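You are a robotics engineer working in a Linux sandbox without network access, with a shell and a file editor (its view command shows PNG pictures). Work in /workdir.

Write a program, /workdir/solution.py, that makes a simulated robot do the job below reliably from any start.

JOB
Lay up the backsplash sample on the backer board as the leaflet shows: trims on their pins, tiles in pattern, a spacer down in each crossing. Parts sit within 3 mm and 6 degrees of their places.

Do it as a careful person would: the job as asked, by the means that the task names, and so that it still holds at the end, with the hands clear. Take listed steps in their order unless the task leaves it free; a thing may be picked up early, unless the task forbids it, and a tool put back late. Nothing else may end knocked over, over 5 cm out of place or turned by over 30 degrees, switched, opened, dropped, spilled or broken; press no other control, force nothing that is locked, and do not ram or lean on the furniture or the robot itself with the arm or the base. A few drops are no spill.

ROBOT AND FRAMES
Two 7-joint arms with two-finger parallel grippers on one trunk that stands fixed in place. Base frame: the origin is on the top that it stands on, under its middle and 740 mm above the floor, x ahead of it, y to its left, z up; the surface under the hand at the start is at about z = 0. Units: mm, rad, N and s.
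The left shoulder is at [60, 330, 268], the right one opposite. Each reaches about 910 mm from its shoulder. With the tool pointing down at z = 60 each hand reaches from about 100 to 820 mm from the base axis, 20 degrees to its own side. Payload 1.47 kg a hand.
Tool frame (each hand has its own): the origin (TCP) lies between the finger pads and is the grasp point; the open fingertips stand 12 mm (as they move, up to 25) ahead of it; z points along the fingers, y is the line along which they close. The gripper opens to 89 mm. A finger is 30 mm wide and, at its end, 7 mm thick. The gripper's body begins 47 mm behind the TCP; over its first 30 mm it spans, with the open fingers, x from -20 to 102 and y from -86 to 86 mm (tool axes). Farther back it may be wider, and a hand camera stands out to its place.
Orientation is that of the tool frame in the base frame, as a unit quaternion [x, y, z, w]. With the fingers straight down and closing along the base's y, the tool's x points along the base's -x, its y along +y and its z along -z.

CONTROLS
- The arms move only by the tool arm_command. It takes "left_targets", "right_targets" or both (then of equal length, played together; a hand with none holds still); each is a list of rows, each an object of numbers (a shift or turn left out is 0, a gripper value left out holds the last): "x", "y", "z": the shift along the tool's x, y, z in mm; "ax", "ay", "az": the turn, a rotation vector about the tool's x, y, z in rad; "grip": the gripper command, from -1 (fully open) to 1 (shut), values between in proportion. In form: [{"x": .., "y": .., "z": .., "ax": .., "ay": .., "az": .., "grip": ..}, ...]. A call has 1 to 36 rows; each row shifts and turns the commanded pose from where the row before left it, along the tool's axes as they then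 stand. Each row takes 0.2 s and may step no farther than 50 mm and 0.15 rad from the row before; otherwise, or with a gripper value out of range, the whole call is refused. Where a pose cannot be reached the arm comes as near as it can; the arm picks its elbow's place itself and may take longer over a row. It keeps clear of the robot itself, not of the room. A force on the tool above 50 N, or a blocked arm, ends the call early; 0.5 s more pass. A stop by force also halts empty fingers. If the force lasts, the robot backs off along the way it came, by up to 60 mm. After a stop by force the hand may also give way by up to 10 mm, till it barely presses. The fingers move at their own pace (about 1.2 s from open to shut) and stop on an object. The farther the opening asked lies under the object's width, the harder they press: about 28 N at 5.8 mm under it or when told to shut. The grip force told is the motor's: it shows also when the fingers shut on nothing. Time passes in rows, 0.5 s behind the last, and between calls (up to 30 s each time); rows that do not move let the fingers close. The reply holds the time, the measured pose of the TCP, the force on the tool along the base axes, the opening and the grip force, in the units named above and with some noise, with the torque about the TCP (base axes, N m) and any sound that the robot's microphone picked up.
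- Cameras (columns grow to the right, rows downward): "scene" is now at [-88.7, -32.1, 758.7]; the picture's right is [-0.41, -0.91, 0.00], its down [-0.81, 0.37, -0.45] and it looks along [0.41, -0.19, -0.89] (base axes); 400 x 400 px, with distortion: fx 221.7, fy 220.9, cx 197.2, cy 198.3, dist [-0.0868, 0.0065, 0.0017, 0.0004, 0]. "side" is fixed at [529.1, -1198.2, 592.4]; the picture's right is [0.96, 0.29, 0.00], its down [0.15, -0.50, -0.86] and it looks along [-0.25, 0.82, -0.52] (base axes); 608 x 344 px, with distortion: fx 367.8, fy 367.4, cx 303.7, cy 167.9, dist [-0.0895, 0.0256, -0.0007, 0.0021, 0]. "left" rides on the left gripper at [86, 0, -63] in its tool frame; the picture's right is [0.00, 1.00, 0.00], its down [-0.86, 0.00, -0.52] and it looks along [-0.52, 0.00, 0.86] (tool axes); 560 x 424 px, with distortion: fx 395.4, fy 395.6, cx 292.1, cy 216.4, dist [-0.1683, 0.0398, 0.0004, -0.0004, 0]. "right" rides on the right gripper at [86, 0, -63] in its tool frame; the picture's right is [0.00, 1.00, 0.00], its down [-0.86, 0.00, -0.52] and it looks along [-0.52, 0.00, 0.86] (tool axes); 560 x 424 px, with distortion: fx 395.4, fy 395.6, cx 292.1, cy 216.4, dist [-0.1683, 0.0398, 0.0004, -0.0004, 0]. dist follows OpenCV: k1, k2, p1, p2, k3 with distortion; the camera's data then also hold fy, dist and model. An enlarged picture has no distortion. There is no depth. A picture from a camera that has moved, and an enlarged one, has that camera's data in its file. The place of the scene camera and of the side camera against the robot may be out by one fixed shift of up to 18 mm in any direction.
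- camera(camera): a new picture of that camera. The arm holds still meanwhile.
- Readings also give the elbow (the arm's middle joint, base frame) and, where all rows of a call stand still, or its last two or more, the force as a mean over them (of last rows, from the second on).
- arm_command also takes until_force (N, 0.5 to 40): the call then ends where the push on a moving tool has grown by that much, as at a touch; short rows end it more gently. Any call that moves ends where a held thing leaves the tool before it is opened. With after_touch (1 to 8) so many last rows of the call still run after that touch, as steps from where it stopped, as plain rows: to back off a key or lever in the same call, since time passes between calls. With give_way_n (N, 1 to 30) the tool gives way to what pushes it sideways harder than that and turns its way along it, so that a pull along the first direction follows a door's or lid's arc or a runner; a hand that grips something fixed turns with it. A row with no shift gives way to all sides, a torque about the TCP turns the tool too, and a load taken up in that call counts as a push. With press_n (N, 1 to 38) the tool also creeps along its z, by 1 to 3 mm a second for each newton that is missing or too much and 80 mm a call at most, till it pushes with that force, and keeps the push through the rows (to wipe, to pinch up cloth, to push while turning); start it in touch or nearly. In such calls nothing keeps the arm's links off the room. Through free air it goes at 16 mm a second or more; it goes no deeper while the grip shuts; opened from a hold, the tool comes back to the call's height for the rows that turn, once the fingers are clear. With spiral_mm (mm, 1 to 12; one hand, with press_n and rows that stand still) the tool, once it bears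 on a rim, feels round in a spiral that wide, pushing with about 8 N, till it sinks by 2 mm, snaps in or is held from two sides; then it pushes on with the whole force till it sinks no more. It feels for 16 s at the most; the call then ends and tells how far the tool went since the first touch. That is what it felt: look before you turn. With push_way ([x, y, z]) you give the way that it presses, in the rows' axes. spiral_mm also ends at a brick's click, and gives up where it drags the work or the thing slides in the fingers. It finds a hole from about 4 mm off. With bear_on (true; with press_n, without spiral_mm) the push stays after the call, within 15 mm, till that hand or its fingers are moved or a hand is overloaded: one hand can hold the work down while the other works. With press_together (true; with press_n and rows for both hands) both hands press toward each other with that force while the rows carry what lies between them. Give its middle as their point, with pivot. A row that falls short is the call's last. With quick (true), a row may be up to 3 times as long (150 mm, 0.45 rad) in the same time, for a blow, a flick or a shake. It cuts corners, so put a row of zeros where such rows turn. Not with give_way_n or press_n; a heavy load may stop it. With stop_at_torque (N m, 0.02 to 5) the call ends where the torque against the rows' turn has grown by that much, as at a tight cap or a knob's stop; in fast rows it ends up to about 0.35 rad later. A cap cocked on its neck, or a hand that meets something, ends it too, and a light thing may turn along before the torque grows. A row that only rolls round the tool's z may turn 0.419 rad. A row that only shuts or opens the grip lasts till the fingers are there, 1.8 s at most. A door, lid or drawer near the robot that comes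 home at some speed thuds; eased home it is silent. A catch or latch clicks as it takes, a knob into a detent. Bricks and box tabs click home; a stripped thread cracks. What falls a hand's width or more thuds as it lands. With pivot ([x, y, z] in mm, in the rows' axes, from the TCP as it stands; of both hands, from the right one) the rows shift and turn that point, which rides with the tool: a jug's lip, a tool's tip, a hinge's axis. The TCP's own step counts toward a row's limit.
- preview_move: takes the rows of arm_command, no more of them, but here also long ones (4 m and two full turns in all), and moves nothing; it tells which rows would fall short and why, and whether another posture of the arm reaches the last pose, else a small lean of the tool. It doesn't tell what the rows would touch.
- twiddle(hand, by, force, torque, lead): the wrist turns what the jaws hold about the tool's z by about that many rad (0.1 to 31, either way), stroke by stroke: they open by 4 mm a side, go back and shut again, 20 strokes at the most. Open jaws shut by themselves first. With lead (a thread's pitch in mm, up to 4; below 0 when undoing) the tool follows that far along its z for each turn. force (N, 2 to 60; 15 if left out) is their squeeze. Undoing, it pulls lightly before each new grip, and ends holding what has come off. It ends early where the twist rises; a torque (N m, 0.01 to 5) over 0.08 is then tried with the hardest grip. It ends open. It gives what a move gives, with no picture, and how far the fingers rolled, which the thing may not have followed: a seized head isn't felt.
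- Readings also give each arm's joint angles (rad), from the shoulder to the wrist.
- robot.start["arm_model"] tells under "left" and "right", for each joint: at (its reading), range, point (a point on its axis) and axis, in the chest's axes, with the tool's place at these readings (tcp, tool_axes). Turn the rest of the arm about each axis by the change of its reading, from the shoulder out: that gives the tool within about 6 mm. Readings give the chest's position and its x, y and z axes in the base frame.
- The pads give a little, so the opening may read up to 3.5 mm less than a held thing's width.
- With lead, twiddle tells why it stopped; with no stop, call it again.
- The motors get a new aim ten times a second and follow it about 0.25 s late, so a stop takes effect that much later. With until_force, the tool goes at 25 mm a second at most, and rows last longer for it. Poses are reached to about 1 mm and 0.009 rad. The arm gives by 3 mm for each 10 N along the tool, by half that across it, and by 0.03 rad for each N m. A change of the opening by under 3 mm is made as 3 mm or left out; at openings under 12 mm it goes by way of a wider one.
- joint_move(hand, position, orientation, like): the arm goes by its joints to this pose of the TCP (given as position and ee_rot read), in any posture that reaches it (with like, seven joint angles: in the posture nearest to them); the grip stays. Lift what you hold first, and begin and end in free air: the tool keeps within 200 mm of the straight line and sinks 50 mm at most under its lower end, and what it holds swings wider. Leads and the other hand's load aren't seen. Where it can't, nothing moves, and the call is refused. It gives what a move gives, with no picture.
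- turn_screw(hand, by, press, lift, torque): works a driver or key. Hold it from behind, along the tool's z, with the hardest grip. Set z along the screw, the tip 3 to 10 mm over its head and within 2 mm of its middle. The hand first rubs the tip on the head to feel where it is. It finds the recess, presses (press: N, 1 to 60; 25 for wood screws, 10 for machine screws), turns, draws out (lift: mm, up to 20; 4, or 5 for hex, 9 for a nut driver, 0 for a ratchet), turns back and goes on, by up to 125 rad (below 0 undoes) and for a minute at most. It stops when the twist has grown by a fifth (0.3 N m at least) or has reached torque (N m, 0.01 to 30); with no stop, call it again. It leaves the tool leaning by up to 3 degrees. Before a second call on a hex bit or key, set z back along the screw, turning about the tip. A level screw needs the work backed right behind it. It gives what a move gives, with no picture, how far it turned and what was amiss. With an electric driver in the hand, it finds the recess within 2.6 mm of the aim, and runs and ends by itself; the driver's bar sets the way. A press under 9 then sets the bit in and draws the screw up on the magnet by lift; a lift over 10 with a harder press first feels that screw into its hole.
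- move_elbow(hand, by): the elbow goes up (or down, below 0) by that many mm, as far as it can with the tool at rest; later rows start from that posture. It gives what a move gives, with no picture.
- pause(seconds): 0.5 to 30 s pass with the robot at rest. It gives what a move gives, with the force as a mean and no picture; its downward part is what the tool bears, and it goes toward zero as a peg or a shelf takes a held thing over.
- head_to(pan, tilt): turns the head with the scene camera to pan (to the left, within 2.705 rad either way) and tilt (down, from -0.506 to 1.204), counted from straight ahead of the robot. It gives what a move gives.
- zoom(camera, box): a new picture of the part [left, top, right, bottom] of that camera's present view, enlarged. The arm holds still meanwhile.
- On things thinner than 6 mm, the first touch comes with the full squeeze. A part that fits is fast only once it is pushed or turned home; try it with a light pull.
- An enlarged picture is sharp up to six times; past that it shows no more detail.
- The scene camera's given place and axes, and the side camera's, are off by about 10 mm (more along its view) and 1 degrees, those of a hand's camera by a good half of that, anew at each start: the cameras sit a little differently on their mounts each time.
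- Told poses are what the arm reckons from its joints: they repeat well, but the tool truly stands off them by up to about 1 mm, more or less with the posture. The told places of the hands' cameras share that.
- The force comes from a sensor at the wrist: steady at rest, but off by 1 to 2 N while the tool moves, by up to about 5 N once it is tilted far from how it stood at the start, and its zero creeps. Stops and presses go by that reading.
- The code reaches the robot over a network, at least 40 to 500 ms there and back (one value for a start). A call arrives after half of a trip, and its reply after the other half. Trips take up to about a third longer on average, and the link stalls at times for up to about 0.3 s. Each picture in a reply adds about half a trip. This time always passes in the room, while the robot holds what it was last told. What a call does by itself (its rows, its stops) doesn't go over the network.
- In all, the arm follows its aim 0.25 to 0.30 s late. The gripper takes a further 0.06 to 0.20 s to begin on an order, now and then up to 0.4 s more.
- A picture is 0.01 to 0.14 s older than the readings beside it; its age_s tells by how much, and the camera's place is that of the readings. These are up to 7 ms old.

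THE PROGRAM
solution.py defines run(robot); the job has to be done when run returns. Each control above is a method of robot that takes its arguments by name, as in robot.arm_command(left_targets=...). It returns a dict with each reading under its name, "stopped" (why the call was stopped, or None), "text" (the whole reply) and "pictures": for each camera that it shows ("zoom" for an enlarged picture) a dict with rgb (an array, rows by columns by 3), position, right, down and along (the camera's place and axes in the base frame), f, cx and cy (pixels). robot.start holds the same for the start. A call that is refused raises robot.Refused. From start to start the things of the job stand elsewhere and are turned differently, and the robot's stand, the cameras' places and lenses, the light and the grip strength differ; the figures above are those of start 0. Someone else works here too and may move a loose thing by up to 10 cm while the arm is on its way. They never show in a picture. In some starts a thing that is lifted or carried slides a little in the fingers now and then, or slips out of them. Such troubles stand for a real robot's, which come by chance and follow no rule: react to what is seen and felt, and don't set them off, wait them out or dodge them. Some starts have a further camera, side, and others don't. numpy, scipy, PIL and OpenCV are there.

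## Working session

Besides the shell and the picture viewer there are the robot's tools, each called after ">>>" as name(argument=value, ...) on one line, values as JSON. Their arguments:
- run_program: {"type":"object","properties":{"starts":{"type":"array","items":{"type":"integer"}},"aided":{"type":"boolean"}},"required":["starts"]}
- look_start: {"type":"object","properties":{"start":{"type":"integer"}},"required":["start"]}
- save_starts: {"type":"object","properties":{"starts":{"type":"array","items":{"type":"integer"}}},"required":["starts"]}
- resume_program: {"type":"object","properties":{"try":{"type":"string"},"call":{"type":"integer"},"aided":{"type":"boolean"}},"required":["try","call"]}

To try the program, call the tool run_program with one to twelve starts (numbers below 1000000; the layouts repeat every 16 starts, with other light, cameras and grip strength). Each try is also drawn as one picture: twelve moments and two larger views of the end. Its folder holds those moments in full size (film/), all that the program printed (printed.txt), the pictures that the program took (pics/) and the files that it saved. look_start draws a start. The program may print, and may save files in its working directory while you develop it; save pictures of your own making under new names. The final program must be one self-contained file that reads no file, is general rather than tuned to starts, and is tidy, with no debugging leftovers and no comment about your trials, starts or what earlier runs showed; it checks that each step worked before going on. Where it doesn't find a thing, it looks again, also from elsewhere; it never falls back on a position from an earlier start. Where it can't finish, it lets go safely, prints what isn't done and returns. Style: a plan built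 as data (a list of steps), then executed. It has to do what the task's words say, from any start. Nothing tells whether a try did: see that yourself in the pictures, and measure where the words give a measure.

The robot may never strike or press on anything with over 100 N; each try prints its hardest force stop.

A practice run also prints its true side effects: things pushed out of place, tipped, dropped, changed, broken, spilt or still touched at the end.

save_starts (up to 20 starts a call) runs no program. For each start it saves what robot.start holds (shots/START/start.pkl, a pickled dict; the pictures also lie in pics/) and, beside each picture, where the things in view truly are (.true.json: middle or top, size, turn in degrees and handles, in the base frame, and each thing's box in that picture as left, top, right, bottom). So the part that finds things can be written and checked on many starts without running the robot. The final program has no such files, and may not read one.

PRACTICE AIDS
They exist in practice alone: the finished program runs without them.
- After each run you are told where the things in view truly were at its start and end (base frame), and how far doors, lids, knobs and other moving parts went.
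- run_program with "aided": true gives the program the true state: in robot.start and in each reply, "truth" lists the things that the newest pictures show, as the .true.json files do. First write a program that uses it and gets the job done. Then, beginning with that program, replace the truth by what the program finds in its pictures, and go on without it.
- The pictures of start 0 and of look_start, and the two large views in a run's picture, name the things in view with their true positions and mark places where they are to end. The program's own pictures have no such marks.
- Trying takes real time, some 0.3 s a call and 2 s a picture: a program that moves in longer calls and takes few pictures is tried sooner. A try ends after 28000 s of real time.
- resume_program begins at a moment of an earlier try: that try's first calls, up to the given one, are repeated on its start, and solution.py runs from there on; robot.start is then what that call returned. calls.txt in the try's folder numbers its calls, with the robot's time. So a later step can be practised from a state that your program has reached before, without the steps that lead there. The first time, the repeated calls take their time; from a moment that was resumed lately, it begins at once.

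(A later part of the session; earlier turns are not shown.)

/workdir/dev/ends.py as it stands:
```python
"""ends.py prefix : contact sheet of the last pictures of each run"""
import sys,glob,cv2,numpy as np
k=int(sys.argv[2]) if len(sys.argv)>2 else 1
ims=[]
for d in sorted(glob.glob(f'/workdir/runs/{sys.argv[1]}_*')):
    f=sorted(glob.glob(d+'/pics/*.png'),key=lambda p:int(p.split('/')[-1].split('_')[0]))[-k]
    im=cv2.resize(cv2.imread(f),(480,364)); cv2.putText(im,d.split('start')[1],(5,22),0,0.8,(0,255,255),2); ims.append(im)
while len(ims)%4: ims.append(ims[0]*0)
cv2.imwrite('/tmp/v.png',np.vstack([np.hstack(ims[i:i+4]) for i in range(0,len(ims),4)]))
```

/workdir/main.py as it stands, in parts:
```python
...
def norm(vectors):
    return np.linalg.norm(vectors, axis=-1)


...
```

>>> run_program(starts=[600,601,602,603,604,605,606,607,608,609,610,611])

```text
start 600: the program ran to its end; ended at 1119 s after 652 calls; force stops 0; side effects: none; picture: runs/039_start600/film.png
truly, at the start (base frame, mm): backer board middle [310.0, -278.0, 11.0], turned -92.0 degrees; edge trim middle [223.0, -760.0, 6.0], turned -92.0 degrees; edge trim middle [216.0, -675.0, 6.0], turned -99.0 degrees; wall tile middle [217.0, -550.0, 5.0], turned -93.0 degrees; wall tile middle [555.0, 171.0, 5.0], turned 12.0 degrees; wall tile middle [263.0, 98.0, 5.0], turned -79.0 degrees; wall tile middle [600.0, 57.0, 5.0], turned -137.0 degrees; wall tile middle [10.0, -135.0, 5.0], turned -120.0 degrees; wall tile middle [366.0, 183.0, 5.0], turned 93.0 degrees; liner tile middle [499.0, -628.0, 5.0], turned -101.0 degrees; liner tile middle [400.0, -591.0, 5.0], turned -10.0 degrees; liner tile middle [29.0, -471.0, 5.0], turned 74.0 degrees; wall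 tile middle [77.0, 135.0, 5.0], turned -58.0 degrees; wall tile middle [416.0, 6.0, 5.0], turned -83.0 degrees; wall tile middle [302.0, -34.0, 5.0], turned 2.0 degrees; cross spacer middle [503.0, 8.0, 14.0], turned 81.0 degrees
truly, at the end (base frame, mm): backer board middle [310.0, -278.0, 11.0], turned -92.0 degrees; edge trim middle [308.0, -447.0, 19.0], turned -92.0 degrees; edge trim middle [319.0, -109.0, 19.0], turned -92.0 degrees; wall tile middle [237.0, -384.0, 17.0], turned -92.0 degrees; wall tile middle [387.0, -280.0, 17.0], turned 89.0 degrees; wall tile middle [295.0, -277.0, 17.0], turned -92.0 degrees; wall tile middle [292.0, -385.0, 17.0], turned -92.0 degrees; wall tile middle [384.0, -388.0, 17.0], turned -92.0 degrees; wall tile middle [299.0, -169.0, 17.0], turned 88.0 degrees; liner tile middle [344.0, -170.0, 17.0], turned -92.0 degrees; liner tile middle [338.0, -386.0, 17.0], turned 88.0 degrees; liner tile middle [341.0, -279.0, 17.0], turned 89.0 degrees; wall tile middle [390.0, -172.0, 17.0], turned -92.0 degrees; wall tile middle [240.0, -275.0, 17.0], turned -92.0 degrees; wall tile middle [244.0, -167.0, 17.0], turned 88.0 degrees; cross spacer middle [361.0, -225.0, 27.0], turned 88.0 degrees
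The sample is laid up.

start 601: the program ran to its end; ended at 951 s after 649 calls; force stops 0; side effects: none; picture: runs/039_start601/film.png
truly, at the start (base frame, mm): backer board middle [312.0, -290.0, 11.0], turned -90.0 degrees; edge trim middle [235.0, -704.0, 6.0], turned -89.0 degrees; edge trim middle [267.0, -771.0, 6.0], turned 107.0 degrees; wall tile middle [215.0, -567.0, 5.0], turned -77.0 degrees; wall tile middle [568.0, 155.0, 5.0], turned 24.0 degrees; wall tile middle [135.0, -11.0, 5.0], turned -98.0 degrees; wall tile middle [450.0, 0.0, 5.0], turned -98.0 degrees; wall tile middle [440.0, 129.0, 5.0], turned 120.0 degrees; wall tile middle [586.0, 29.0, 5.0], turned -55.0 degrees; liner tile middle [445.0, -586.0, 5.0], turned -80.0 degrees; liner tile middle [336.0, -597.0, 5.0], turned 147.0 degrees; liner tile middle [12.0, -495.0, 5.0], turned -84.0 degrees; wall tile middle [168.0, 118.0, 5.0], turned 177.0 degrees; wall tile middle [303.0, 41.0, 5.0], turned -80.0 degrees; wall tile middle [215.0, -35.0, 5.0], turned -86.0 degrees; cross spacer middle [472.0, -171.0, 14.0], turned -131.0 degrees
truly, at the end (base frame, mm): backer board middle [312.0, -290.0, 11.0], turned -90.0 degrees; edge trim middle [315.0, -120.0, 19.0], turned -90.0 degrees; edge trim middle [315.0, -460.0, 19.0], turned 90.0 degrees; wall tile middle [297.0, -291.0, 17.0], turned -90.0 degrees; wall tile middle [389.0, -291.0, 17.0], turned 90.0 degrees; wall tile middle [242.0, -399.0, 17.0], turned -90.0 degrees; wall tile middle [297.0, -181.0, 17.0], turned -90.0 degrees; wall tile middle [389.0, -181.0, 17.0], turned 90.0 degrees; wall tile middle [296.0, -399.0, 17.0], turned -90.0 degrees; liner tile middle [343.0, -182.0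, 17.0], turned -90.0 degrees; liner tile middle [343.0, -399.0, 17.0], turned -90.0 degrees; liner tile middle [343.0, -291.0, 17.0], turned -90.0 degrees; wall tile middle [389.0, -399.0, 17.0], turned 90.0 degrees; wall tile middle [242.0, -291.0, 17.0], turned -90.0 degrees; wall tile middle [243.0, -183.0, 17.0], turned -90.0 degrees; cross spacer middle [324.0, -345.0, 27.0], turned -90.0 degrees
The sample is laid up.

start 602: the program ran to its end; ended at 1139 s after 782 calls; force stops 0; side effects: none; picture: runs/039_start602/film.png
truly, at the start (base frame, mm): backer board middle [317.0, 118.0, 11.0], turned -95.0 degrees; edge trim middle [432.0, -388.0, 6.0], turned -77.0 degrees; edge trim middle [221.0, -343.0, 6.0], turned 89.0 degrees; wall tile middle [128.0, -54.0, 5.0], turned -90.0 degrees; wall tile middle [482.0, 552.0, 5.0], turned -93.0 degrees; wall tile middle [27.0, 456.0, 5.0], turned 164.0 degrees; wall tile middle [455.0, 383.0, 5.0], turned -92.0 degrees; wall tile middle [213.0, 392.0, 5.0], turned -108.0 degrees; wall tile middle [405.0, 529.0, 5.0], turned -87.0 degrees; liner tile middle [468.0, -170.0, 5.0], turned 93.0 degrees; liner tile middle [173.0, -212.0, 5.0], turned -39.0 degrees; liner tile middle [312.0, -160.0, 5.0], turned -90.0 degrees; wall tile middle [215.0, 554.0, 5.0], turned 179.0 degrees; wall tile middle [334.0, 392.0, 5.0], turned -75.0 degrees; wall tile middle [82.0, 184.0, 5.0], turned 131.0 degrees; cross spacer middle [599.0, 384.0, 14.0], turned 24.0 degrees
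truly, at the end (base frame, mm): backer board middle [317.0, 118.0, 11.0], turned -95.0 degrees; edge trim middle [335.0, 286.0, 19.0], turned -95.0 degrees; edge trim middle [306.0, -51.0, 19.0], turned 85.0 degrees; wall tile middle [239.0, 16.0, 17.0], turned -95.0 degrees; wall tile middle [393.0, 111.0, 17.0], turned -95.0 degrees; wall tile middle [385.0, 3.0, 17.0], turned 85.0 degrees; wall tile middle [311.0, 228.0, 17.0], turned -95.0 degrees; wall tile middle [403.0, 219.0, 17.0], turned -95.0 degrees; wall tile middle [292.0, 11.0, 17.0], turned -95.0 degrees; liner tile middle [338.0, 7.0, 17.0], turned 85.0 degrees; liner tile middle [347.0, 115.0, 17.0], turned -95.0 degrees; liner tile middle [357.0, 224.0, 17.0], turned -95.0 degrees; wall tile middle [302.0, 119.0, 17.0], turned -95.0 degrees; wall tile middle [248.0, 124.0, 17.0], turned -95.0 degrees; wall tile middle [257.0, 233.0, 17.0], turned 85.0 degrees; cross spacer middle [323.0, 62.0, 27.0], turned -5.0 degrees
The sample is laid up.

start 603: the program ran to its end; ended at 1135 s after 685 calls; force stops 0; side effects: none; picture: runs/039_start603/film.png
truly, at the start (base frame, mm): backer board middle [301.0, -298.0, 11.0], turned -88.0 degrees; edge trim middle [298.0, -692.0, 6.0], turned -91.0 degrees; edge trim middle [287.0, -760.0, 6.0], turned 111.0 degrees; wall tile middle [145.0, -611.0, 5.0], turned 169.0 degrees; wall tile middle [447.0, 163.0, 5.0], turned -91.0 degrees; wall tile middle [296.0, 133.0, 5.0], turned -100.0 degrees; wall tile middle [455.0, -4.0, 5.0], turned -80.0 degrees; wall tile middle [611.0, 40.0, 5.0], turned 86.0 degrees; wall tile middle [377.0, 104.0, 5.0], turned -87.0 degrees; liner tile middle [342.0, -585.0, 5.0], turned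 -115.0 degrees; liner tile middle [502.0, -643.0, 5.0], turned -87.0 degrees; liner tile middle [125.0, -479.0, 5.0], turned -102.0 degrees; wall tile middle [88.0, 110.0, 5.0], turned -128.0 degrees; wall tile middle [376.0, -19.0, 5.0], turned -89.0 degrees; wall tile middle [101.0, -140.0, 5.0], turned -77.0 degrees; cross spacer middle [537.0, -9.0, 14.0], turned -97.0 degrees
truly, at the end (base frame, mm): backer board middle [301.0, -298.0, 11.0], turned -88.0 degrees; edge trim middle [297.0, -129.0, 19.0], turned -88.0 degrees; edge trim middle [312.0, -466.0, 19.0], turned 93.0 degrees; wall tile middle [383.0, -403.0, 17.0], turned 92.0 degrees; wall tile middle [378.0, -294.0, 17.0], turned -87.0 degrees; wall tile middle [286.0, -298.0, 17.0], turned -87.0 degrees; wall tile middle [281.0, -190.0, 17.0], turned -87.0 degrees; wall tile middle [373.0, -186.0, 17.0], turned 93.0 degrees; wall tile middle [291.0, -407.0, 17.0], turned -87.0 degrees; liner tile middle [327.0, -188.0, 17.0], turned -87.0 degrees; liner tile middle [336.0, -404.0, 17.0], turned -88.0 degrees; liner tile middle [332.0, -296.0, 17.0], turned -88.0 degrees; wall tile middle [237.0, -410.0, 17.0], turned -88.0 degrees; wall tile middle [232.0, -301.0, 17.0], turned -87.0 degrees; wall tile middle [227.0, -192.0, 17.0], turned -88.0 degrees; cross spacer middle [354.0, -349.0, 27.0], turned -86.0 degrees
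The sample is laid up.

start 604: the program ran to its end; ended at 1070 s after 781 calls; force stops 0; side effects: none; picture: runs/039_start604/film.png
truly, at the start (base frame, mm): backer board middle [312.0, -190.0, 11.0], turned -90.0 degrees; edge trim middle [320.0, -575.0, 6.0], turned -90.0 degrees; edge trim middle [430.0, -643.0, 6.0], turned 107.0 degrees; wall tile middle [165.0, -595.0, 5.0], turned -83.0 degrees; wall tile middle [537.0, 268.0, 5.0], turned -52.0 degrees; wall tile middle [282.0, 215.0, 5.0], turned -82.0 degrees; wall tile middle [456.0, 111.0, 5.0], turned -97.0 degrees; wall tile middle [260.0, 67.0, 5.0], turned -87.0 degrees; wall tile middle [376.0, 263.0, 5.0], turned -107.0 degrees; liner tile middle [427.0, -491.0, 5.0], turned -86.0 degrees; liner tile middle [216.0, -477.0, 5.0], turned 37.0 degrees; liner tile middle [152.0, -140.0, 5.0], turned -87.0 degrees; wall tile middle [175.0, 262.0, 5.0], turned 75.0 degrees; wall tile middle [340.0, 66.0, 5.0], turned -84.0 degrees; wall tile middle [131.0, 59.0, 5.0], turned 94.0 degrees; cross spacer middle [528.0, 128.0, 14.0], turned 73.0 degrees
truly, at the end (base frame, mm): backer board middle [312.0, -190.0, 11.0], turned -90.0 degrees; edge trim middle [316.0, -21.0, 19.0], turned -90.0 degrees; edge trim middle [316.0, -360.0, 19.0], turned 90.0 degrees; wall tile middle [389.0, -82.0, 17.0], turned -90.0 degrees; wall tile middle [388.0, -190.0, 17.0], turned -90.0 degrees; wall tile middle [242.0, -299.0, 17.0], turned -90.0 degrees; wall tile middle [296.0, -82.0, 17.0], turned -90.0 degrees; wall tile middle [243.0, -82.0, 17.0], turned -90.0 degrees; wall tile middle [297.0, -299.0, 17.0], turned -90.0 degrees; liner tile middle [343.0, -298.0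, 17.0], turned -90.0 degrees; liner tile middle [342.0, -191.0, 17.0], turned 91.0 degrees; liner tile middle [342.0, -82.0, 17.0], turned -90.0 degrees; wall tile middle [389.0, -299.0, 17.0], turned 90.0 degrees; wall tile middle [242.0, -191.0, 17.0], turned -90.0 degrees; wall tile middle [297.0, -191.0, 17.0], turned 91.0 degrees; cross spacer middle [323.0, -137.0, 27.0], turned 91.0 degrees
The sample is laid up.

start 605: the program ran to its end; ended at 936 s after 719 calls; force stops 0; side effects: none; picture: runs/039_start605/film.png
truly, at the start (base frame, mm): backer board middle [312.0, -290.0, 11.0], turned -90.0 degrees; edge trim middle [327.0, -679.0, 6.0], turned -90.0 degrees; edge trim middle [284.0, -750.0, 6.0], turned -82.0 degrees; wall tile middle [112.0, -186.0, 5.0], turned -58.0 degrees; wall tile middle [401.0, 138.0, 5.0], turned 24.0 degrees; wall tile middle [259.0, 168.0, 5.0], turned -165.0 degrees; wall tile middle [573.0, 40.0, 5.0], turned -6.0 degrees; wall tile middle [281.0, 25.0, 5.0], turned -71.0 degrees; wall tile middle [583.0, 150.0, 5.0], turned 176.0 degrees; liner tile middle [447.0, -571.0, 5.0], turned -107.0 degrees; liner tile middle [366.0, -572.0, 5.0], turned -72.0 degrees; liner tile middle [225.0, -592.0, 5.0], turned -102.0 degrees; wall tile middle [140.0, 149.0, 5.0], turned -66.0 degrees; wall tile middle [425.0, -26.0, 5.0], turned -97.0 degrees; wall tile middle [151.0, -48.0, 5.0], turned -88.0 degrees; cross spacer middle [559.0, -44.0, 14.0], turned 47.0 degrees
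truly, at the end (base frame, mm): backer board middle [312.0, -290.0, 11.0], turned -90.0 degrees; edge trim middle [315.0, -120.0, 19.0], turned -90.0 degrees; edge trim middle [315.0, -459.0, 19.0], turned -90.0 degrees; wall tile middle [389.0, -399.0, 17.0], turned -90.0 degrees; wall tile middle [297.0, -182.0, 17.0], turned 90.0 degrees; wall tile middle [388.0, -181.0, 17.0], turned -90.0 degrees; wall tile middle [297.0, -397.0, 17.0], turned 90.0 degrees; wall tile middle [242.0, -182.0, 17.0], turned -90.0 degrees; wall tile middle [390.0, -290.0, 17.0], turned 90.0 degrees; liner tile middle [343.0, -398.0, 17.0], turned -90.0 degrees; liner tile middle [343.0, -182.0, 17.0], turned -90.0 degrees; liner tile middle [342.0, -290.0, 17.0], turned -90.0 degrees; wall tile middle [296.0, -289.0, 17.0], turned -90.0 degrees; wall tile middle [243.0, -289.0, 17.0], turned -90.0 degrees; wall tile middle [243.0, -398.0, 17.0], turned -90.0 degrees; cross spacer middle [361.0, -236.0, 27.0], turned 90.0 degrees
The sample is laid up.

start 606: the program ran to its end; ended at 1161 s after 680 calls; force stops 0; side effects: none; picture: runs/039_start606/film.png
truly, at the start (base frame, mm): backer board middle [312.0, -190.0, 11.0], turned -90.0 degrees; edge trim middle [302.0, -585.0, 6.0], turned -89.0 degrees; edge trim middle [298.0, -665.0, 6.0], turned -89.0 degrees; wall tile middle [188.0, -452.0, 5.0], turned 104.0 degrees; wall tile middle [545.0, 212.0, 5.0], turned 116.0 degrees; wall tile middle [295.0, 237.0, 5.0], turned -89.0 degrees; wall tile middle [460.0, 82.0, 5.0], turned -100.0 degrees; wall tile middle [300.0, 49.0, 5.0], turned -178.0 degrees; wall tile middle [380.0, 252.0, 5.0], turned -72.0 degrees; liner tile middle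 [544.0, -540.0, 5.0], turned 85.0 degrees; liner tile middle [431.0, -448.0, 5.0], turned -84.0 degrees; liner tile middle [327.0, -487.0, 5.0], turned -113.0 degrees; wall tile middle [32.0, 143.0, 5.0], turned -165.0 degrees; wall tile middle [108.0, -123.0, 5.0], turned -94.0 degrees; wall tile middle [190.0, 138.0, 5.0], turned -163.0 degrees; cross spacer middle [479.0, -8.0, 14.0], turned -26.0 degrees
truly, at the end (base frame, mm): backer board middle [312.0, -190.0, 11.0], turned -90.0 degrees; edge trim middle [315.0, -20.0, 19.0], turned -90.0 degrees; edge trim middle [315.0, -359.0, 19.0], turned -90.0 degrees; wall tile middle [242.0, -298.0, 17.0], turned 90.0 degrees; wall tile middle [389.0, -189.0, 17.0], turned 90.0 degrees; wall tile middle [297.0, -189.0, 17.0], turned -90.0 degrees; wall tile middle [242.0, -190.0, 17.0], turned -90.0 degrees; wall tile middle [242.0, -82.0, 17.0], turned -90.0 degrees; wall tile middle [297.0, -81.0, 17.0], turned -90.0 degrees; liner tile middle [343.0, -189.0, 17.0], turned 90.0 degrees; liner tile middle [342.0, -81.0, 17.0], turned -90.0 degrees; liner tile middle [343.0, -298.0, 17.0], turned -90.0 degrees; wall tile middle [389.0, -298.0, 17.0], turned -90.0 degrees; wall tile middle [297.0, -298.0, 17.0], turned -90.0 degrees; wall tile middle [389.0, -81.0, 17.0], turned -90.0 degrees; cross spacer middle [269.0, -244.0, 27.0], turned 0.0 degrees
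The sample is laid up.

start 607: the program ran to its end; ended at 986 s after 713 calls; force stops 0; side effects: none; picture: runs/039_start607/film.png
truly, at the start (base frame, mm): backer board middle [311.0, -292.0, 11.0], turned -89.0 degrees; edge trim middle [257.0, -736.0, 6.0], turned 90.0 degrees; edge trim middle [419.0, -672.0, 6.0], turned -93.0 degrees; wall tile middle [98.0, -559.0, 5.0], turned 149.0 degrees; wall tile middle [580.0, 160.0, 5.0], turned 103.0 degrees; wall tile middle [296.0, 84.0, 5.0], turned -98.0 degrees; wall tile middle [462.0, 11.0, 5.0], turned -92.0 degrees; wall tile middle [82.0, -214.0, 5.0], turned -162.0 degrees; wall tile middle [374.0, 157.0, 5.0], turned -91.0 degrees; liner tile middle [487.0, -540.0, 5.0], turned -11.0 degrees; liner tile middle [309.0, -563.0, 5.0], turned -80.0 degrees; liner tile middle [78.0, -436.0, 5.0], turned 162.0 degrees; wall tile middle [167.0, 127.0, 5.0], turned -83.0 degrees; wall tile middle [387.0, 5.0, 5.0], turned -86.0 degrees; wall tile middle [152.0, -14.0, 5.0], turned 39.0 degrees; cross spacer middle [455.0, 157.0, 14.0], turned -152.0 degrees
truly, at the end (base frame, mm): backer board middle [311.0, -292.0, 11.0], turned -89.0 degrees; edge trim middle [316.0, -462.0, 19.0], turned 91.0 degrees; edge trim middle [312.0, -123.0, 19.0], turned -90.0 degrees; wall tile middle [242.0, -401.0, 17.0], turned 91.0 degrees; wall tile middle [388.0, -292.0, 17.0], turned 91.0 degrees; wall tile middle [295.0, -293.0, 17.0], turned -89.0 degrees; wall tile middle [294.0, -184.0, 17.0], turned -89.0 degrees; wall tile middle [389.0, -400.0, 17.0], turned -89.0 degrees; wall tile middle [297.0, -400.0, 17.0], turned -89.0 degrees; liner tile middle [343.0, -400.0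, 17.0], turned 91.0 degrees; liner tile middle [341.0, -184.0, 17.0], turned -89.0 degrees; liner tile middle [342.0, -292.0, 17.0], turned 91.0 degrees; wall tile middle [387.0, -183.0, 17.0], turned -89.0 degrees; wall tile middle [241.0, -293.0, 17.0], turned -90.0 degrees; wall tile middle [241.0, -184.0, 17.0], turned 90.0 degrees; cross spacer middle [361.0, -346.0, 27.0], turned 179.0 degrees
The sample is laid up.

start 608: the program ran to its end; ended at 1390 s after 817 calls; force stops 0; side effects: none; picture: runs/039_start608/film.png
truly, at the start (base frame, mm): backer board middle [301.0, -274.0, 11.0], turned -91.0 degrees; edge trim middle [466.0, -729.0, 6.0], turned 75.0 degrees; edge trim middle [390.0, -641.0, 6.0], turned -98.0 degrees; wall tile middle [197.0, -677.0, 5.0], turned 45.0 degrees; wall tile middle [565.0, 188.0, 5.0], turned 39.0 degrees; wall tile middle [299.0, 120.0, 5.0], turned -84.0 degrees; wall tile middle [505.0, 5.0, 5.0], turned -139.0 degrees; wall tile middle [297.0, -14.0, 5.0], turned -99.0 degrees; wall tile middle [383.0, 140.0, 5.0], turned -82.0 degrees; liner tile middle [409.0, -542.0, 5.0], turned -86.0 degrees; liner tile middle [59.0, -472.0, 5.0], turned 44.0 degrees; liner tile middle [299.0, -547.0, 5.0], turned 150.0 degrees; wall tile middle [152.0, 182.0, 5.0], turned 108.0 degrees; wall tile middle [386.0, -1.0, 5.0], turned -106.0 degrees; wall tile middle [116.0, -33.0, 5.0], turned 180.0 degrees; cross spacer middle [115.0, -120.0, 14.0], turned 1.0 degrees
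truly, at the end (base frame, mm): backer board middle [301.0, -274.0, 11.0], turned -91.0 degrees; edge trim middle [301.0, -444.0, 19.0], turned 89.0 degrees; edge trim middle [308.0, -105.0, 19.0], turned -91.0 degrees; wall tile middle [230.0, -381.0, 17.0], turned 89.0 degrees; wall tile middle [378.0, -275.0, 17.0], turned 88.0 degrees; wall tile middle [285.0, -274.0, 17.0], turned -91.0 degrees; wall tile middle [284.0, -382.0, 17.0], turned -91.0 degrees; wall tile middle [234.0, -164.0, 17.0], turned -91.0 degrees; wall tile middle [288.0, -165.0, 17.0], turned -92.0 degrees; liner tile middle [335.0, -166.0, 17.0], turned -91.0 degrees; liner tile middle [331.0, -275.0, 17.0], turned 88.0 degrees; liner tile middle [329.0, -384.0, 17.0], turned 89.0 degrees; wall tile middle [375.0, -385.0, 17.0], turned -91.0 degrees; wall tile middle [231.0, -272.0, 17.0], turned -91.0 degrees; wall tile middle [380.0, -167.0, 17.0], turned 89.0 degrees; cross spacer middle [313.0, -221.0, 27.0], turned -2.0 degrees
The sample is laid up.

start 609: the program ran to its end; ended at 950 s after 715 calls; force stops 0; side effects: none; picture: runs/039_start609/film.png
truly, at the start (base frame, mm): backer board middle [312.0, -190.0, 11.0], turned -90.0 degrees; edge trim middle [309.0, -580.0, 6.0], turned -84.0 degrees; edge trim middle [320.0, -622.0, 6.0], turned -90.0 degrees; wall tile middle [70.0, -163.0, 5.0], turned -163.0 degrees; wall tile middle [506.0, 255.0, 5.0], turned 63.0 degrees; wall tile middle [165.0, 197.0, 5.0], turned 170.0 degrees; wall tile middle [539.0, 67.0, 5.0], turned 173.0 degrees; wall tile middle [179.0, 289.0, 5.0], turned -168.0 degrees; wall tile middle [327.0, 265.0, 5.0], turned -60.0 degrees; liner tile middle [424.0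, -492.0, 5.0], turned 106.0 degrees; liner tile middle [358.0, -672.0, 5.0], turned -10.0 degrees; liner tile middle [235.0, -478.0, 5.0], turned 109.0 degrees; wall tile middle [152.0, 95.0, 5.0], turned 171.0 degrees; wall tile middle [290.0, 68.0, 5.0], turned -109.0 degrees; wall tile middle [144.0, -56.0, 5.0], turned -92.0 degrees; cross spacer middle [472.0, -61.0, 14.0], turned -164.0 degrees
truly, at the end (base frame, mm): backer board middle [312.0, -190.0, 11.0], turned -90.0 degrees; edge trim middle [315.0, -20.0, 19.0], turned -90.0 degrees; edge trim middle [315.0, -360.0, 19.0], turned -90.0 degrees; wall tile middle [243.0, -299.0, 17.0], turned -90.0 degrees; wall tile middle [388.0, -190.0, 17.0], turned 90.0 degrees; wall tile middle [389.0, -82.0, 17.0], turned 90.0 degrees; wall tile middle [297.0, -299.0, 17.0], turned 90.0 degrees; wall tile middle [388.0, -298.0, 17.0], turned 90.0 degrees; wall tile middle [297.0, -82.0, 17.0], turned -90.0 degrees; liner tile middle [342.0, -82.0, 17.0], turned 90.0 degrees; liner tile middle [343.0, -299.0, 17.0], turned -89.0 degrees; liner tile middle [342.0, -190.0, 17.0], turned 90.0 degrees; wall tile middle [297.0, -191.0, 17.0], turned 90.0 degrees; wall tile middle [242.0, -191.0, 17.0], turned -90.0 degrees; wall tile middle [242.0, -82.0, 17.0], turned -90.0 degrees; cross spacer middle [270.0, -245.0, 27.0], turned 180.0 degrees
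The sample is laid up.

start 610: the program ran to its end; ended at 1132 s after 901 calls; force stops 0; side effects: none; picture: runs/039_start610/film.png
truly, at the start (base frame, mm): backer board middle [307.0, -209.0, 11.0], turned -91.0 degrees; edge trim middle [340.0, -569.0, 6.0], turned -89.0 degrees; edge trim middle [269.0, -608.0, 6.0], turned 90.0 degrees; wall tile middle [245.0, -479.0, 5.0], turned -120.0 degrees; wall tile middle [448.0, 200.0, 5.0], turned -88.0 degrees; wall tile middle [298.0, 203.0, 5.0], turned -100.0 degrees; wall tile middle [563.0, 295.0, 5.0], turned 73.0 degrees; wall tile middle [279.0, 91.0, 5.0], turned 7.0 degrees; wall tile middle [375.0, 217.0, 5.0], turned -88.0 degrees; liner tile middle [462.0, -505.0, 5.0], turned 18.0 degrees; liner tile middle [355.0, -472.0, 5.0], turned -96.0 degrees; liner tile middle [107.0, -457.0, 5.0], turned -94.0 degrees; wall tile middle [191.0, 261.0, 5.0], turned -68.0 degrees; wall tile middle [412.0, 68.0, 5.0], turned -64.0 degrees; wall tile middle [140.0, -22.0, 5.0], turned 89.0 degrees; cross spacer middle [472.0, -41.0, 14.0], turned -98.0 degrees
truly, at the end (base frame, mm): backer board middle [307.0, -209.0, 11.0], turned -91.0 degrees; edge trim middle [313.0, -40.0, 19.0], turned -91.0 degrees; edge trim middle [308.0, -378.0, 19.0], turned 89.0 degrees; wall tile middle [236.0, -316.0, 17.0], turned -91.0 degrees; wall tile middle [290.0, -317.0, 17.0], turned -91.0 degrees; wall tile middle [292.0, -209.0, 17.0], turned -90.0 degrees; wall tile middle [384.0, -210.0, 17.0], turned 89.0 degrees; wall tile middle [386.0, -101.0, 17.0], turned 89.0 degrees; wall tile middle [293.0, -100.0, 17.0], turned -91.0 degrees; liner tile middle [336.0, -318.0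, 17.0], turned 88.0 degrees; liner tile middle [339.0, -101.0, 17.0], turned -91.0 degrees; liner tile middle [338.0, -209.0, 17.0], turned -91.0 degrees; wall tile middle [382.0, -319.0, 17.0], turned -91.0 degrees; wall tile middle [237.0, -208.0, 17.0], turned -91.0 degrees; wall tile middle [239.0, -99.0, 17.0], turned 89.0 degrees; cross spacer middle [265.0, -154.0, 27.0], turned -92.0 degrees
The sample is laid up.

start 611: the program ran to its end; ended at 864 s after 671 calls; force stops 0; side effects: none; picture: runs/039_start611/film.png
truly, at the start (base frame, mm): backer board middle [312.0, -190.0, 11.0], turned -90.0 degrees; edge trim middle [357.0, -568.0, 6.0], turned 91.0 degrees; edge trim middle [316.0, -632.0, 6.0], turned 105.0 degrees; wall tile middle [162.0, -476.0, 5.0], turned 72.0 degrees; wall tile middle [508.0, 257.0, 5.0], turned 50.0 degrees; wall tile middle [351.0, 247.0, 5.0], turned -105.0 degrees; wall tile middle [211.0, 267.0, 5.0], turned -155.0 degrees; wall tile middle [291.0, 84.0, 5.0], turned -83.0 degrees; wall tile middle [600.0, 100.0, 5.0], turned 28.0 degrees; liner tile middle [388.0, -481.0, 5.0], turned -65.0 degrees; liner tile middle [515.0, -506.0, 5.0], turned 5.0 degrees; liner tile middle [280.0, -448.0, 5.0], turned -73.0 degrees; wall tile middle [117.0, 151.0, 5.0], turned -15.0 degrees; wall tile middle [390.0, 115.0, 5.0], turned -66.0 degrees; wall tile middle [130.0, 0.0, 5.0], turned 97.0 degrees; cross spacer middle [466.0, -81.0, 14.0], turned 149.0 degrees
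truly, at the end (base frame, mm): backer board middle [312.0, -190.0, 11.0], turned -90.0 degrees; edge trim middle [315.0, -21.0, 19.0], turned 90.0 degrees; edge trim middle [314.0, -359.0, 19.0], turned 90.0 degrees; wall tile middle [389.0, -298.0, 17.0], turned 90.0 degrees; wall tile middle [297.0, -298.0, 17.0], turned 90.0 degrees; wall tile middle [297.0, -191.0, 17.0], turned -90.0 degrees; wall tile middle [389.0, -190.0, 17.0], turned -90.0 degrees; wall tile middle [243.0, -81.0, 17.0], turned -90.0 degrees; wall tile middle [297.0, -82.0, 17.0], turned -90.0 degrees; liner tile middle [343.0, -82.0, 17.0], turned -90.0 degrees; liner tile middle [343.0, -191.0, 17.0], turned 90.0 degrees; liner tile middle [343.0, -299.0, 17.0], turned -90.0 degrees; wall tile middle [388.0, -81.0, 17.0], turned -90.0 degrees; wall tile middle [243.0, -190.0, 17.0], turned -90.0 degrees; wall tile middle [243.0, -298.0, 17.0], turned -90.0 degrees; cross spacer middle [269.0, -245.0, 27.0], turned 179.0 degrees
The sample is laid up.
```

```bash
cd /workdir && ls runs/039_start600 && ls runs/039_start600/film && cat runs/039_start600/printed.txt && cp solution.py /tmp/final_039.py && python3 dev/ends.py 039 3
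```

```text
calls.txt
film
film.png
pics
printed.txt
solution.py
00_0s.png
01_37s.png
02_74s.png
03_123s.png
04_175s.png
05_250s.png
06_390s.png
07_543s.png
08_710s.png
09_829s.png
10_969s.png
11_1119s.png
The sample is laid up.
```

View /tmp/v.png

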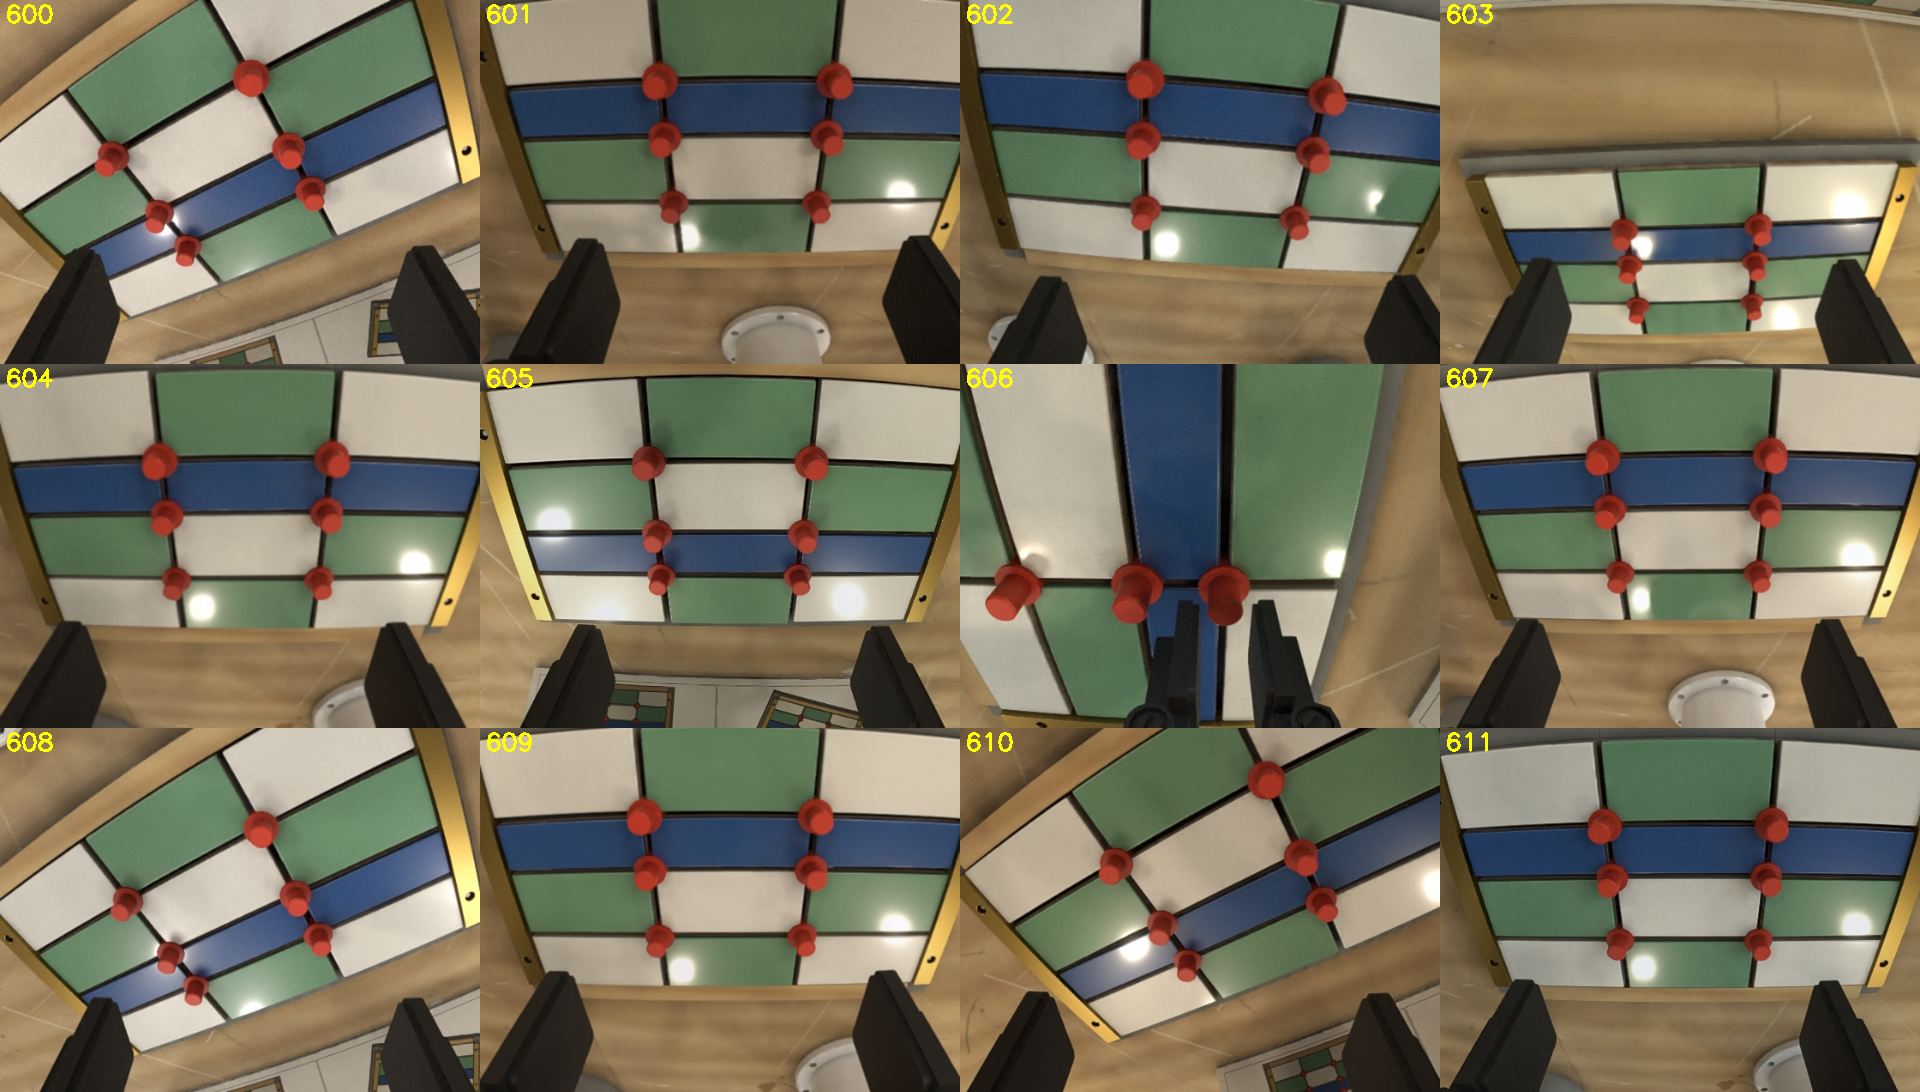

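```bash
cd /workdir && cat > /tmp/truth039.py <<'E'
import numpy as np
D={
600:((310,-278,-92),[(308,-447,-92),(319,-109,-92)],[(237,-384,-92),(387,-280,89),(295,-277,-92),(292,-385,-92),(384,-388,-92),(299,-169,88),(344,-170,-92),(338,-386,88),(341,-279,89),(390,-172,-92),(240,-275,-92),(244,-167,88)],(361,-225,88)),
601:((312,-290,-90),[(315,-120,-90),(315,-460,90)],[(297,-291,-90),(389,-291,90),(242,-399,-90),(297,-181,-90),(389,-181,90),(296,-399,-90),(343,-182,-90),(343,-399,-90),(343,-291,-90),(389,-399,90),(242,-291,-90),(243,-183,-90)],(324,-345,-90)),
602:((317,118,-95),[(335,286,-95),(306,-51,85)],[(239,16,-95),(393,111,-95),(385,3,85),(311,228,-95),(403,219,-95),(292,11,-95),(338,7,85),(347,115,-95),(357,224,-95),(302,119,-95),(248,124,-95),(257,233,85)],(323,62,-5)),
603:((301,-298,-88),[(297,-129,-88),(312,-466,93)],[(383,-403,92),(378,-294,-87),(286,-298,-87),(281,-190,-87),(373,-186,93),(291,-407,-87),(327,-188,-87),(336,-404,-88),(332,-296,-88),(237,-410,-88),(232,-301,-87),(227,-192,-88)],(354,-349,-86)),
604:((312,-190,-90),[(316,-21,-90),(316,-360,90)],[(389,-82,-90),(388,-190,-90),(242,-299,-90),(296,-82,-90),(243,-82,-90),(297,-299,-90),(343,-298,-90),(342,-191,91),(342,-82,-90),(389,-299,90),(242,-191,-90),(297,-191,91)],(323,-137,91)),
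605:((312,-290,-90),[(315,-120,-90),(315,-459,-90)],[(389,-399,-90),(297,-182,90),(388,-181,-90),(297,-397,90),(242,-182,-90),(390,-290,90),(343,-398,-90),(343,-182,-90),(342,-290,-90),(296,-289,-90),(243,-289,-90),(243,-398,-90)],(361,-236,90)),
606:((312,-190,-90),[(315,-20,-90),(315,-359,-90)],[(242,-298,90),(389,-189,90),(297,-189,-90),(242,-190,-90),(242,-82,-90),(297,-81,-90),(343,-189,90),(342,-81,-90),(343,-298,-90),(389,-298,-90),(297,-298,-90),(389,-81,-90)],(269,-244,0)),
607:((311,-292,-89),[(316,-462,91),(312,-123,-90)],[(242,-401,91),(388,-292,91),(295,-293,-89),(294,-184,-89),(389,-400,-89),(297,-400,-89),(343,-400,91),(341,-184,-89),(342,-292,91),(387,-183,-89),(241,-293,-90),(241,-184,90)],(361,-346,179)),
608:((301,-274,-91),[(301,-444,89),(308,-105,-91)],[(230,-381,89),(378,-275,88),(285,-274,-91),(284,-382,-91),(234,-164,-91),(288,-165,-92),(335,-166,-91),(331,-275,88),(329,-384,89),(375,-385,-91),(231,-272,-91),(380,-167,89)],(313,-221,-2)),
609:((312,-190,-90),[(315,-20,-90),(315,-360,-90)],[(243,-299,-90),(388,-190,90),(389,-82,90),(297,-299,90),(388,-298,90),(297,-82,-90),(342,-82,90),(343,-299,-89),(342,-190,90),(297,-191,90),(242,-191,-90),(242,-82,-90)],(270,-245,180)),
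610:((307,-209,-91),[(313,-40,-91),(308,-378,89)],[(236,-316,-91),(290,-317,-91),(292,-209,-90),(384,-210,89),(386,-101,89),(293,-100,-91),(336,-318,88),(339,-101,-91),(338,-209,-91),(382,-319,-91),(237,-208,-91),(239,-99,89)],(265,-154,-92)),
611:((312,-190,-90),[(315,-21,90),(314,-359,90)],[(389,-298,90),(297,-298,90),(297,-191,-90),(389,-190,-90),(243,-81,-90),(297,-82,-90),(343,-82,-90),(343,-191,90),(343,-299,-90),(388,-81,-90),(243,-190,-90),(243,-298,-90)],(269,-245,179)),
}
T=np.array([(u,v) for u in(-108,0,108) for v in(-70,-16,30,76)],float);R=np.array([(-169,3),(169,3.)]);S=np.array([(u,v) for u in(-54,54) for v in(-43,11,49)],float)
for s,(b,tr,ti,sp) in D.items():
    a=np.radians(b[2]);M=np.array([[np.cos(a),np.sin(a)],[-np.sin(a),np.cos(a)]])
    def off(ps,N,per):
        p=np.array(ps,float);l=(p[:,:2]-b[:2])@M.T;d=np.linalg.norm(l[:,None]-N,axis=2)
        return round(d.min(1).max(),1),len(set(d.argmin(1))),np.abs((p[:,2]-b[2]+per/2)%per-per/2).max()
    print(s,'trims',off(tr,R,180),'tiles',off(ti,T,180),'spacer',off([sp],S,90))
E
python3 /tmp/truth039.py | sed 's/np.float64//g'
python3 - <<'E'
import glob,cv2,numpy as np
f=sorted(glob.glob('/workdir/runs/039_start606/pics/*.png'),key=lambda p:int(p.split('/')[-1].split('_')[0]))[-2:]
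cv2.imwrite('/tmp/v.png',np.hstack([cv2.imread(x) for x in f]))
E
head -c 1500 runs/039_start610/calls.txt; for r in runs/039_*; do echo $r $(grep -a -c -i "thud" $r/calls.txt) $(grep -a -c -i "slip\|left the" $r/calls.txt); done
```

```text
600 trims ((0.9), 2, (0.0)) tiles ((2.0), 12, (1.0)) spacer ((0.8), 1, (0.0))
601 trims ((1.0), 2, (0.0)) tiles ((1.4), 12, (0.0)) spacer ((1.4), 1, (0.0))
602 trims ((0.8), 2, (0.0)) tiles ((1.9), 12, (0.0)) spacer ((1.3), 1, (0.0))
603 trims ((2.2), 2, (1.0)) tiles ((2.7), 12, (1.0)) spacer ((2.5), 1, (2.0))
604 trims ((1.4), 2, (0.0)) tiles ((1.4), 12, (1.0)) spacer ((1.0), 1, (1.0))
605 trims ((1.0), 2, (0.0)) tiles ((2.0), 12, (0.0)) spacer ((0.0), 1, (0.0))
606 trims ((1.0), 2, (0.0)) tiles ((1.4), 12, (0.0)) spacer ((0.0), 1, (0.0))
607 trims ((1.4), 2, (1.0)) tiles ((2.2), 12, (1.0)) spacer ((0.9), 1, (2.0))
608 trims ((1.1), 2, (0.0)) tiles ((2.2), 12, (1.0)) spacer ((0.8), 1, (1.0))
609 trims ((1.0), 2, (0.0)) tiles ((1.4), 12, (1.0)) spacer ((1.4), 1, (0.0))
610 trims ((1.0), 2, (0.0)) tiles ((1.8), 12, (1.0)) spacer ((0.3), 1, (1.0))
611 trims ((1.0), 2, (0.0)) tiles ((1.4), 12, (0.0)) spacer ((1.0), 1, (1.0))
1 1.0 s arm_command
2 2.2 s arm_command
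3 4.7 s joint_move
4 6.9 s joint_move
5 8.9 s joint_move
6 12.8 s joint_move
7 15.7 s joint_move
8 18.4 s joint_move
9 21.1 s joint_move
10 21.1 s camera
11 22.9 s arm_command
12 23.0 s camera
13 25.9 s joint_move
14 28.6 s joint_move
15 31.2 s joint_move
16 33.3 s joint_move
17 35.2 s joint_move
18 35.3 s camera
19 39.1 s joint_move
20 39.2 s camera
21 41.0 s joint_move
22 41.1 s camera
23 43.9 s joint_move
24 44.0 s camera
25 46.2 s joint_move
26 46.2 s camera
27 49.0 s joint_move
28 49.1 s camera
29 50.9 s joint_move
30 53.5 s joint_move
31 56.1 s joint_move
32 58.9 s joint_move
33 60.7 s joint_move
34 63.4 s joint_move
35 63.4 s camera
36 68.9 s joint_move
37 69.0 s camera
38 71.5 s joint_move
39 71.6 s camera
40 74.3 s joint_move
41 74.4 s camera
42 77.4 s joint_move
43 77.5 s camera
44 80.6 s joint_move
45 83.8 s joint_move
46 83.8 s camera
47 94.7 s joint_move
48 98.4 s joint_move
49 98.5 s camera
50 101.2 s joint_move
51 103.8 s joint_move
52 105.7 s joint_move
53 108.2 s joint_move
54 108.2 s camera
55 111.4 s joint_move
56 113.5 s joint_move
57 113.6 s camera
58 117.2 s arm_command
59 118.9 s joint_move
60 121.4 s joint_move
61 121.4 s preview_move
62 121.5 s camera
63 123.4 s arm_command
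64 123.5 s preview_move
65 124.5 s arm_command
66 124.6 s camera
67 127.8 s arm_command
68 129.8 s arm_command
69 137.6 s arm_command
70 140.6 s arm_command
71 142.2 s arm_command
72 142.2 s camera
73 143.2 s arm_command
74 145.0 s arm_commanruns/039_start600 0 0
runs/039_start601 0 0
runs/039_start602 0 0
runs/039_start603 0 0
runs/039_start604 0 0
runs/039_start605 0 0
runs/039_start606 0 0
runs/039_start607 0 0
runs/039_start608 0 0
runs/039_start609 0 0
runs/039_start610 0 0
runs/039_start611 0 0
```

View /tmp/v.png

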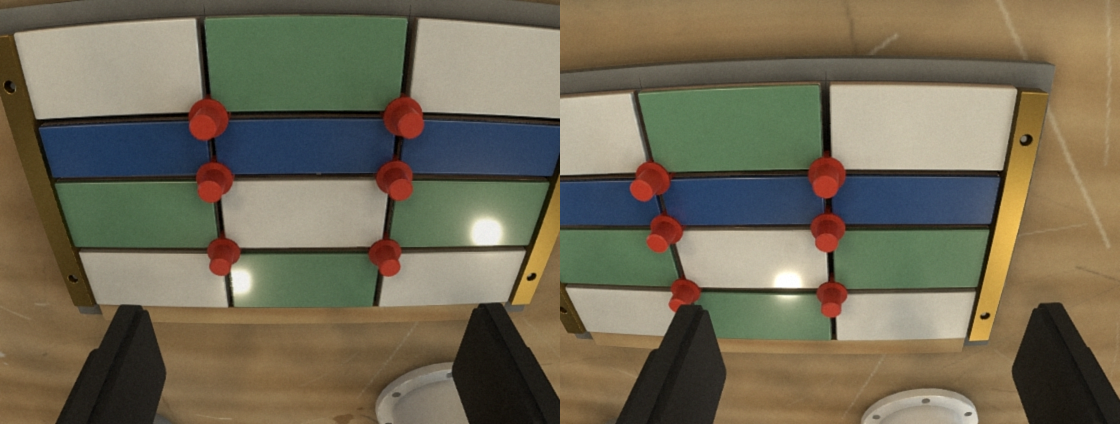

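View /workdir/runs/039_start608/film.png

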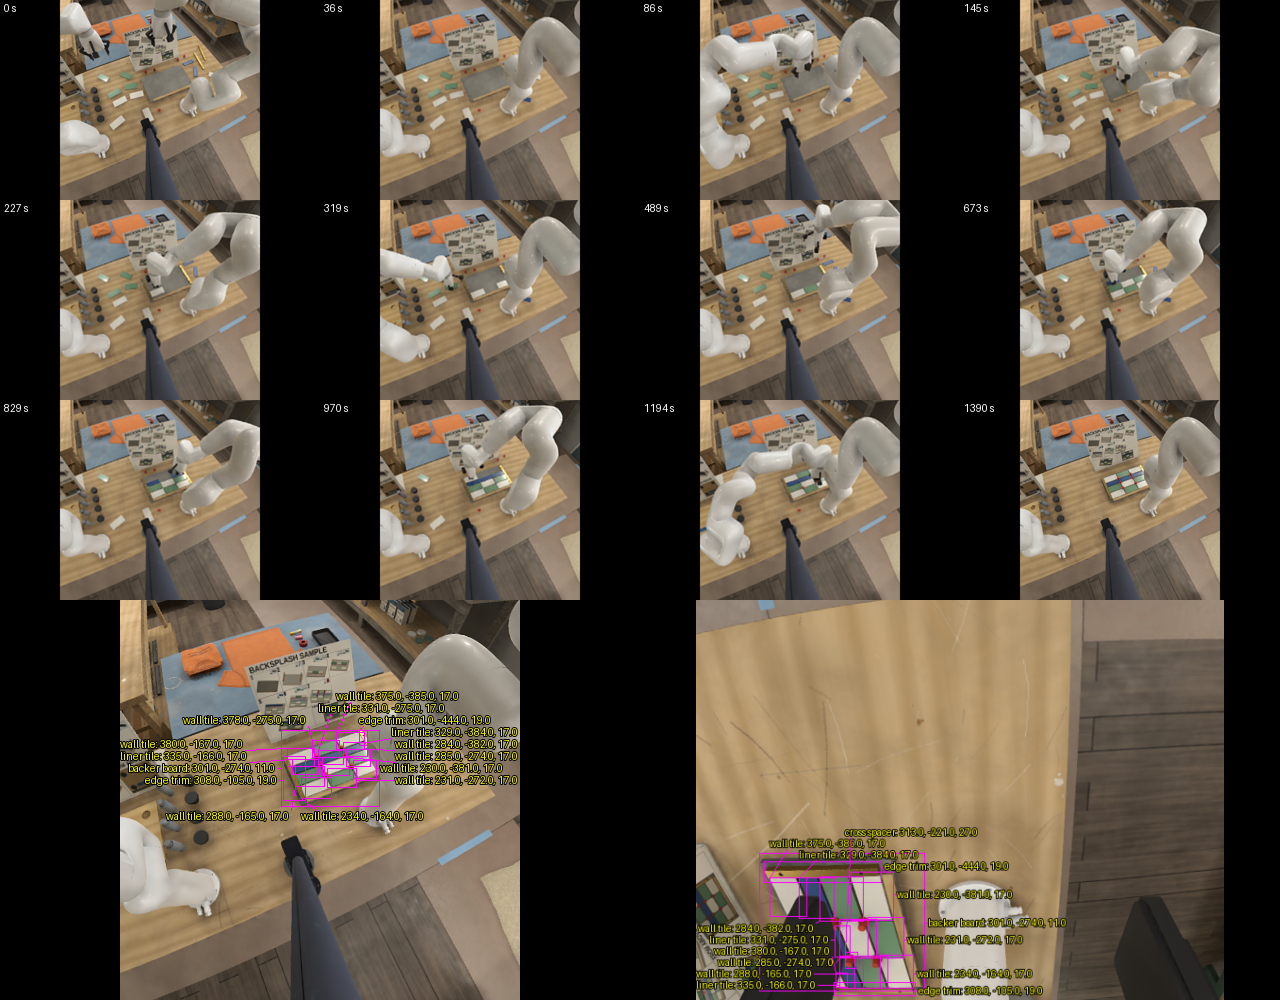

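```bash
cd /workdir && ls runs/039_start610/pics | head -6; ls runs/039_start610/pics | wc -l; f=$(ls runs/039_start610/pics/*.json | sed -n 30p); echo $f; cat $f | head -c 900; echo; grep -a -v -E "^[0-9]+ [0-9.]+ s [a-z_]+$" runs/039_*/calls.txt | head
```

```text
000_left.json
000_left.png
000_right.json
000_right.png
000_scene.json
000_scene.png
400
runs/039_start610/pics/119_right.json
{"position": [399.5, -640.7, 164.0], "right": [-0.0049, -1.0, -0.001], "down": [-0.8554, 0.0037, 0.518], "along": [-0.518, 0.0034, -0.8554], "f": 395.4, "cx": 292.1, "cy": 216.4, "fy": 395.6, "dist": [-0.1683, 0.0398, 0.0004, -0.0004, 0], "model": "radial", "age_s": 0.017}
```

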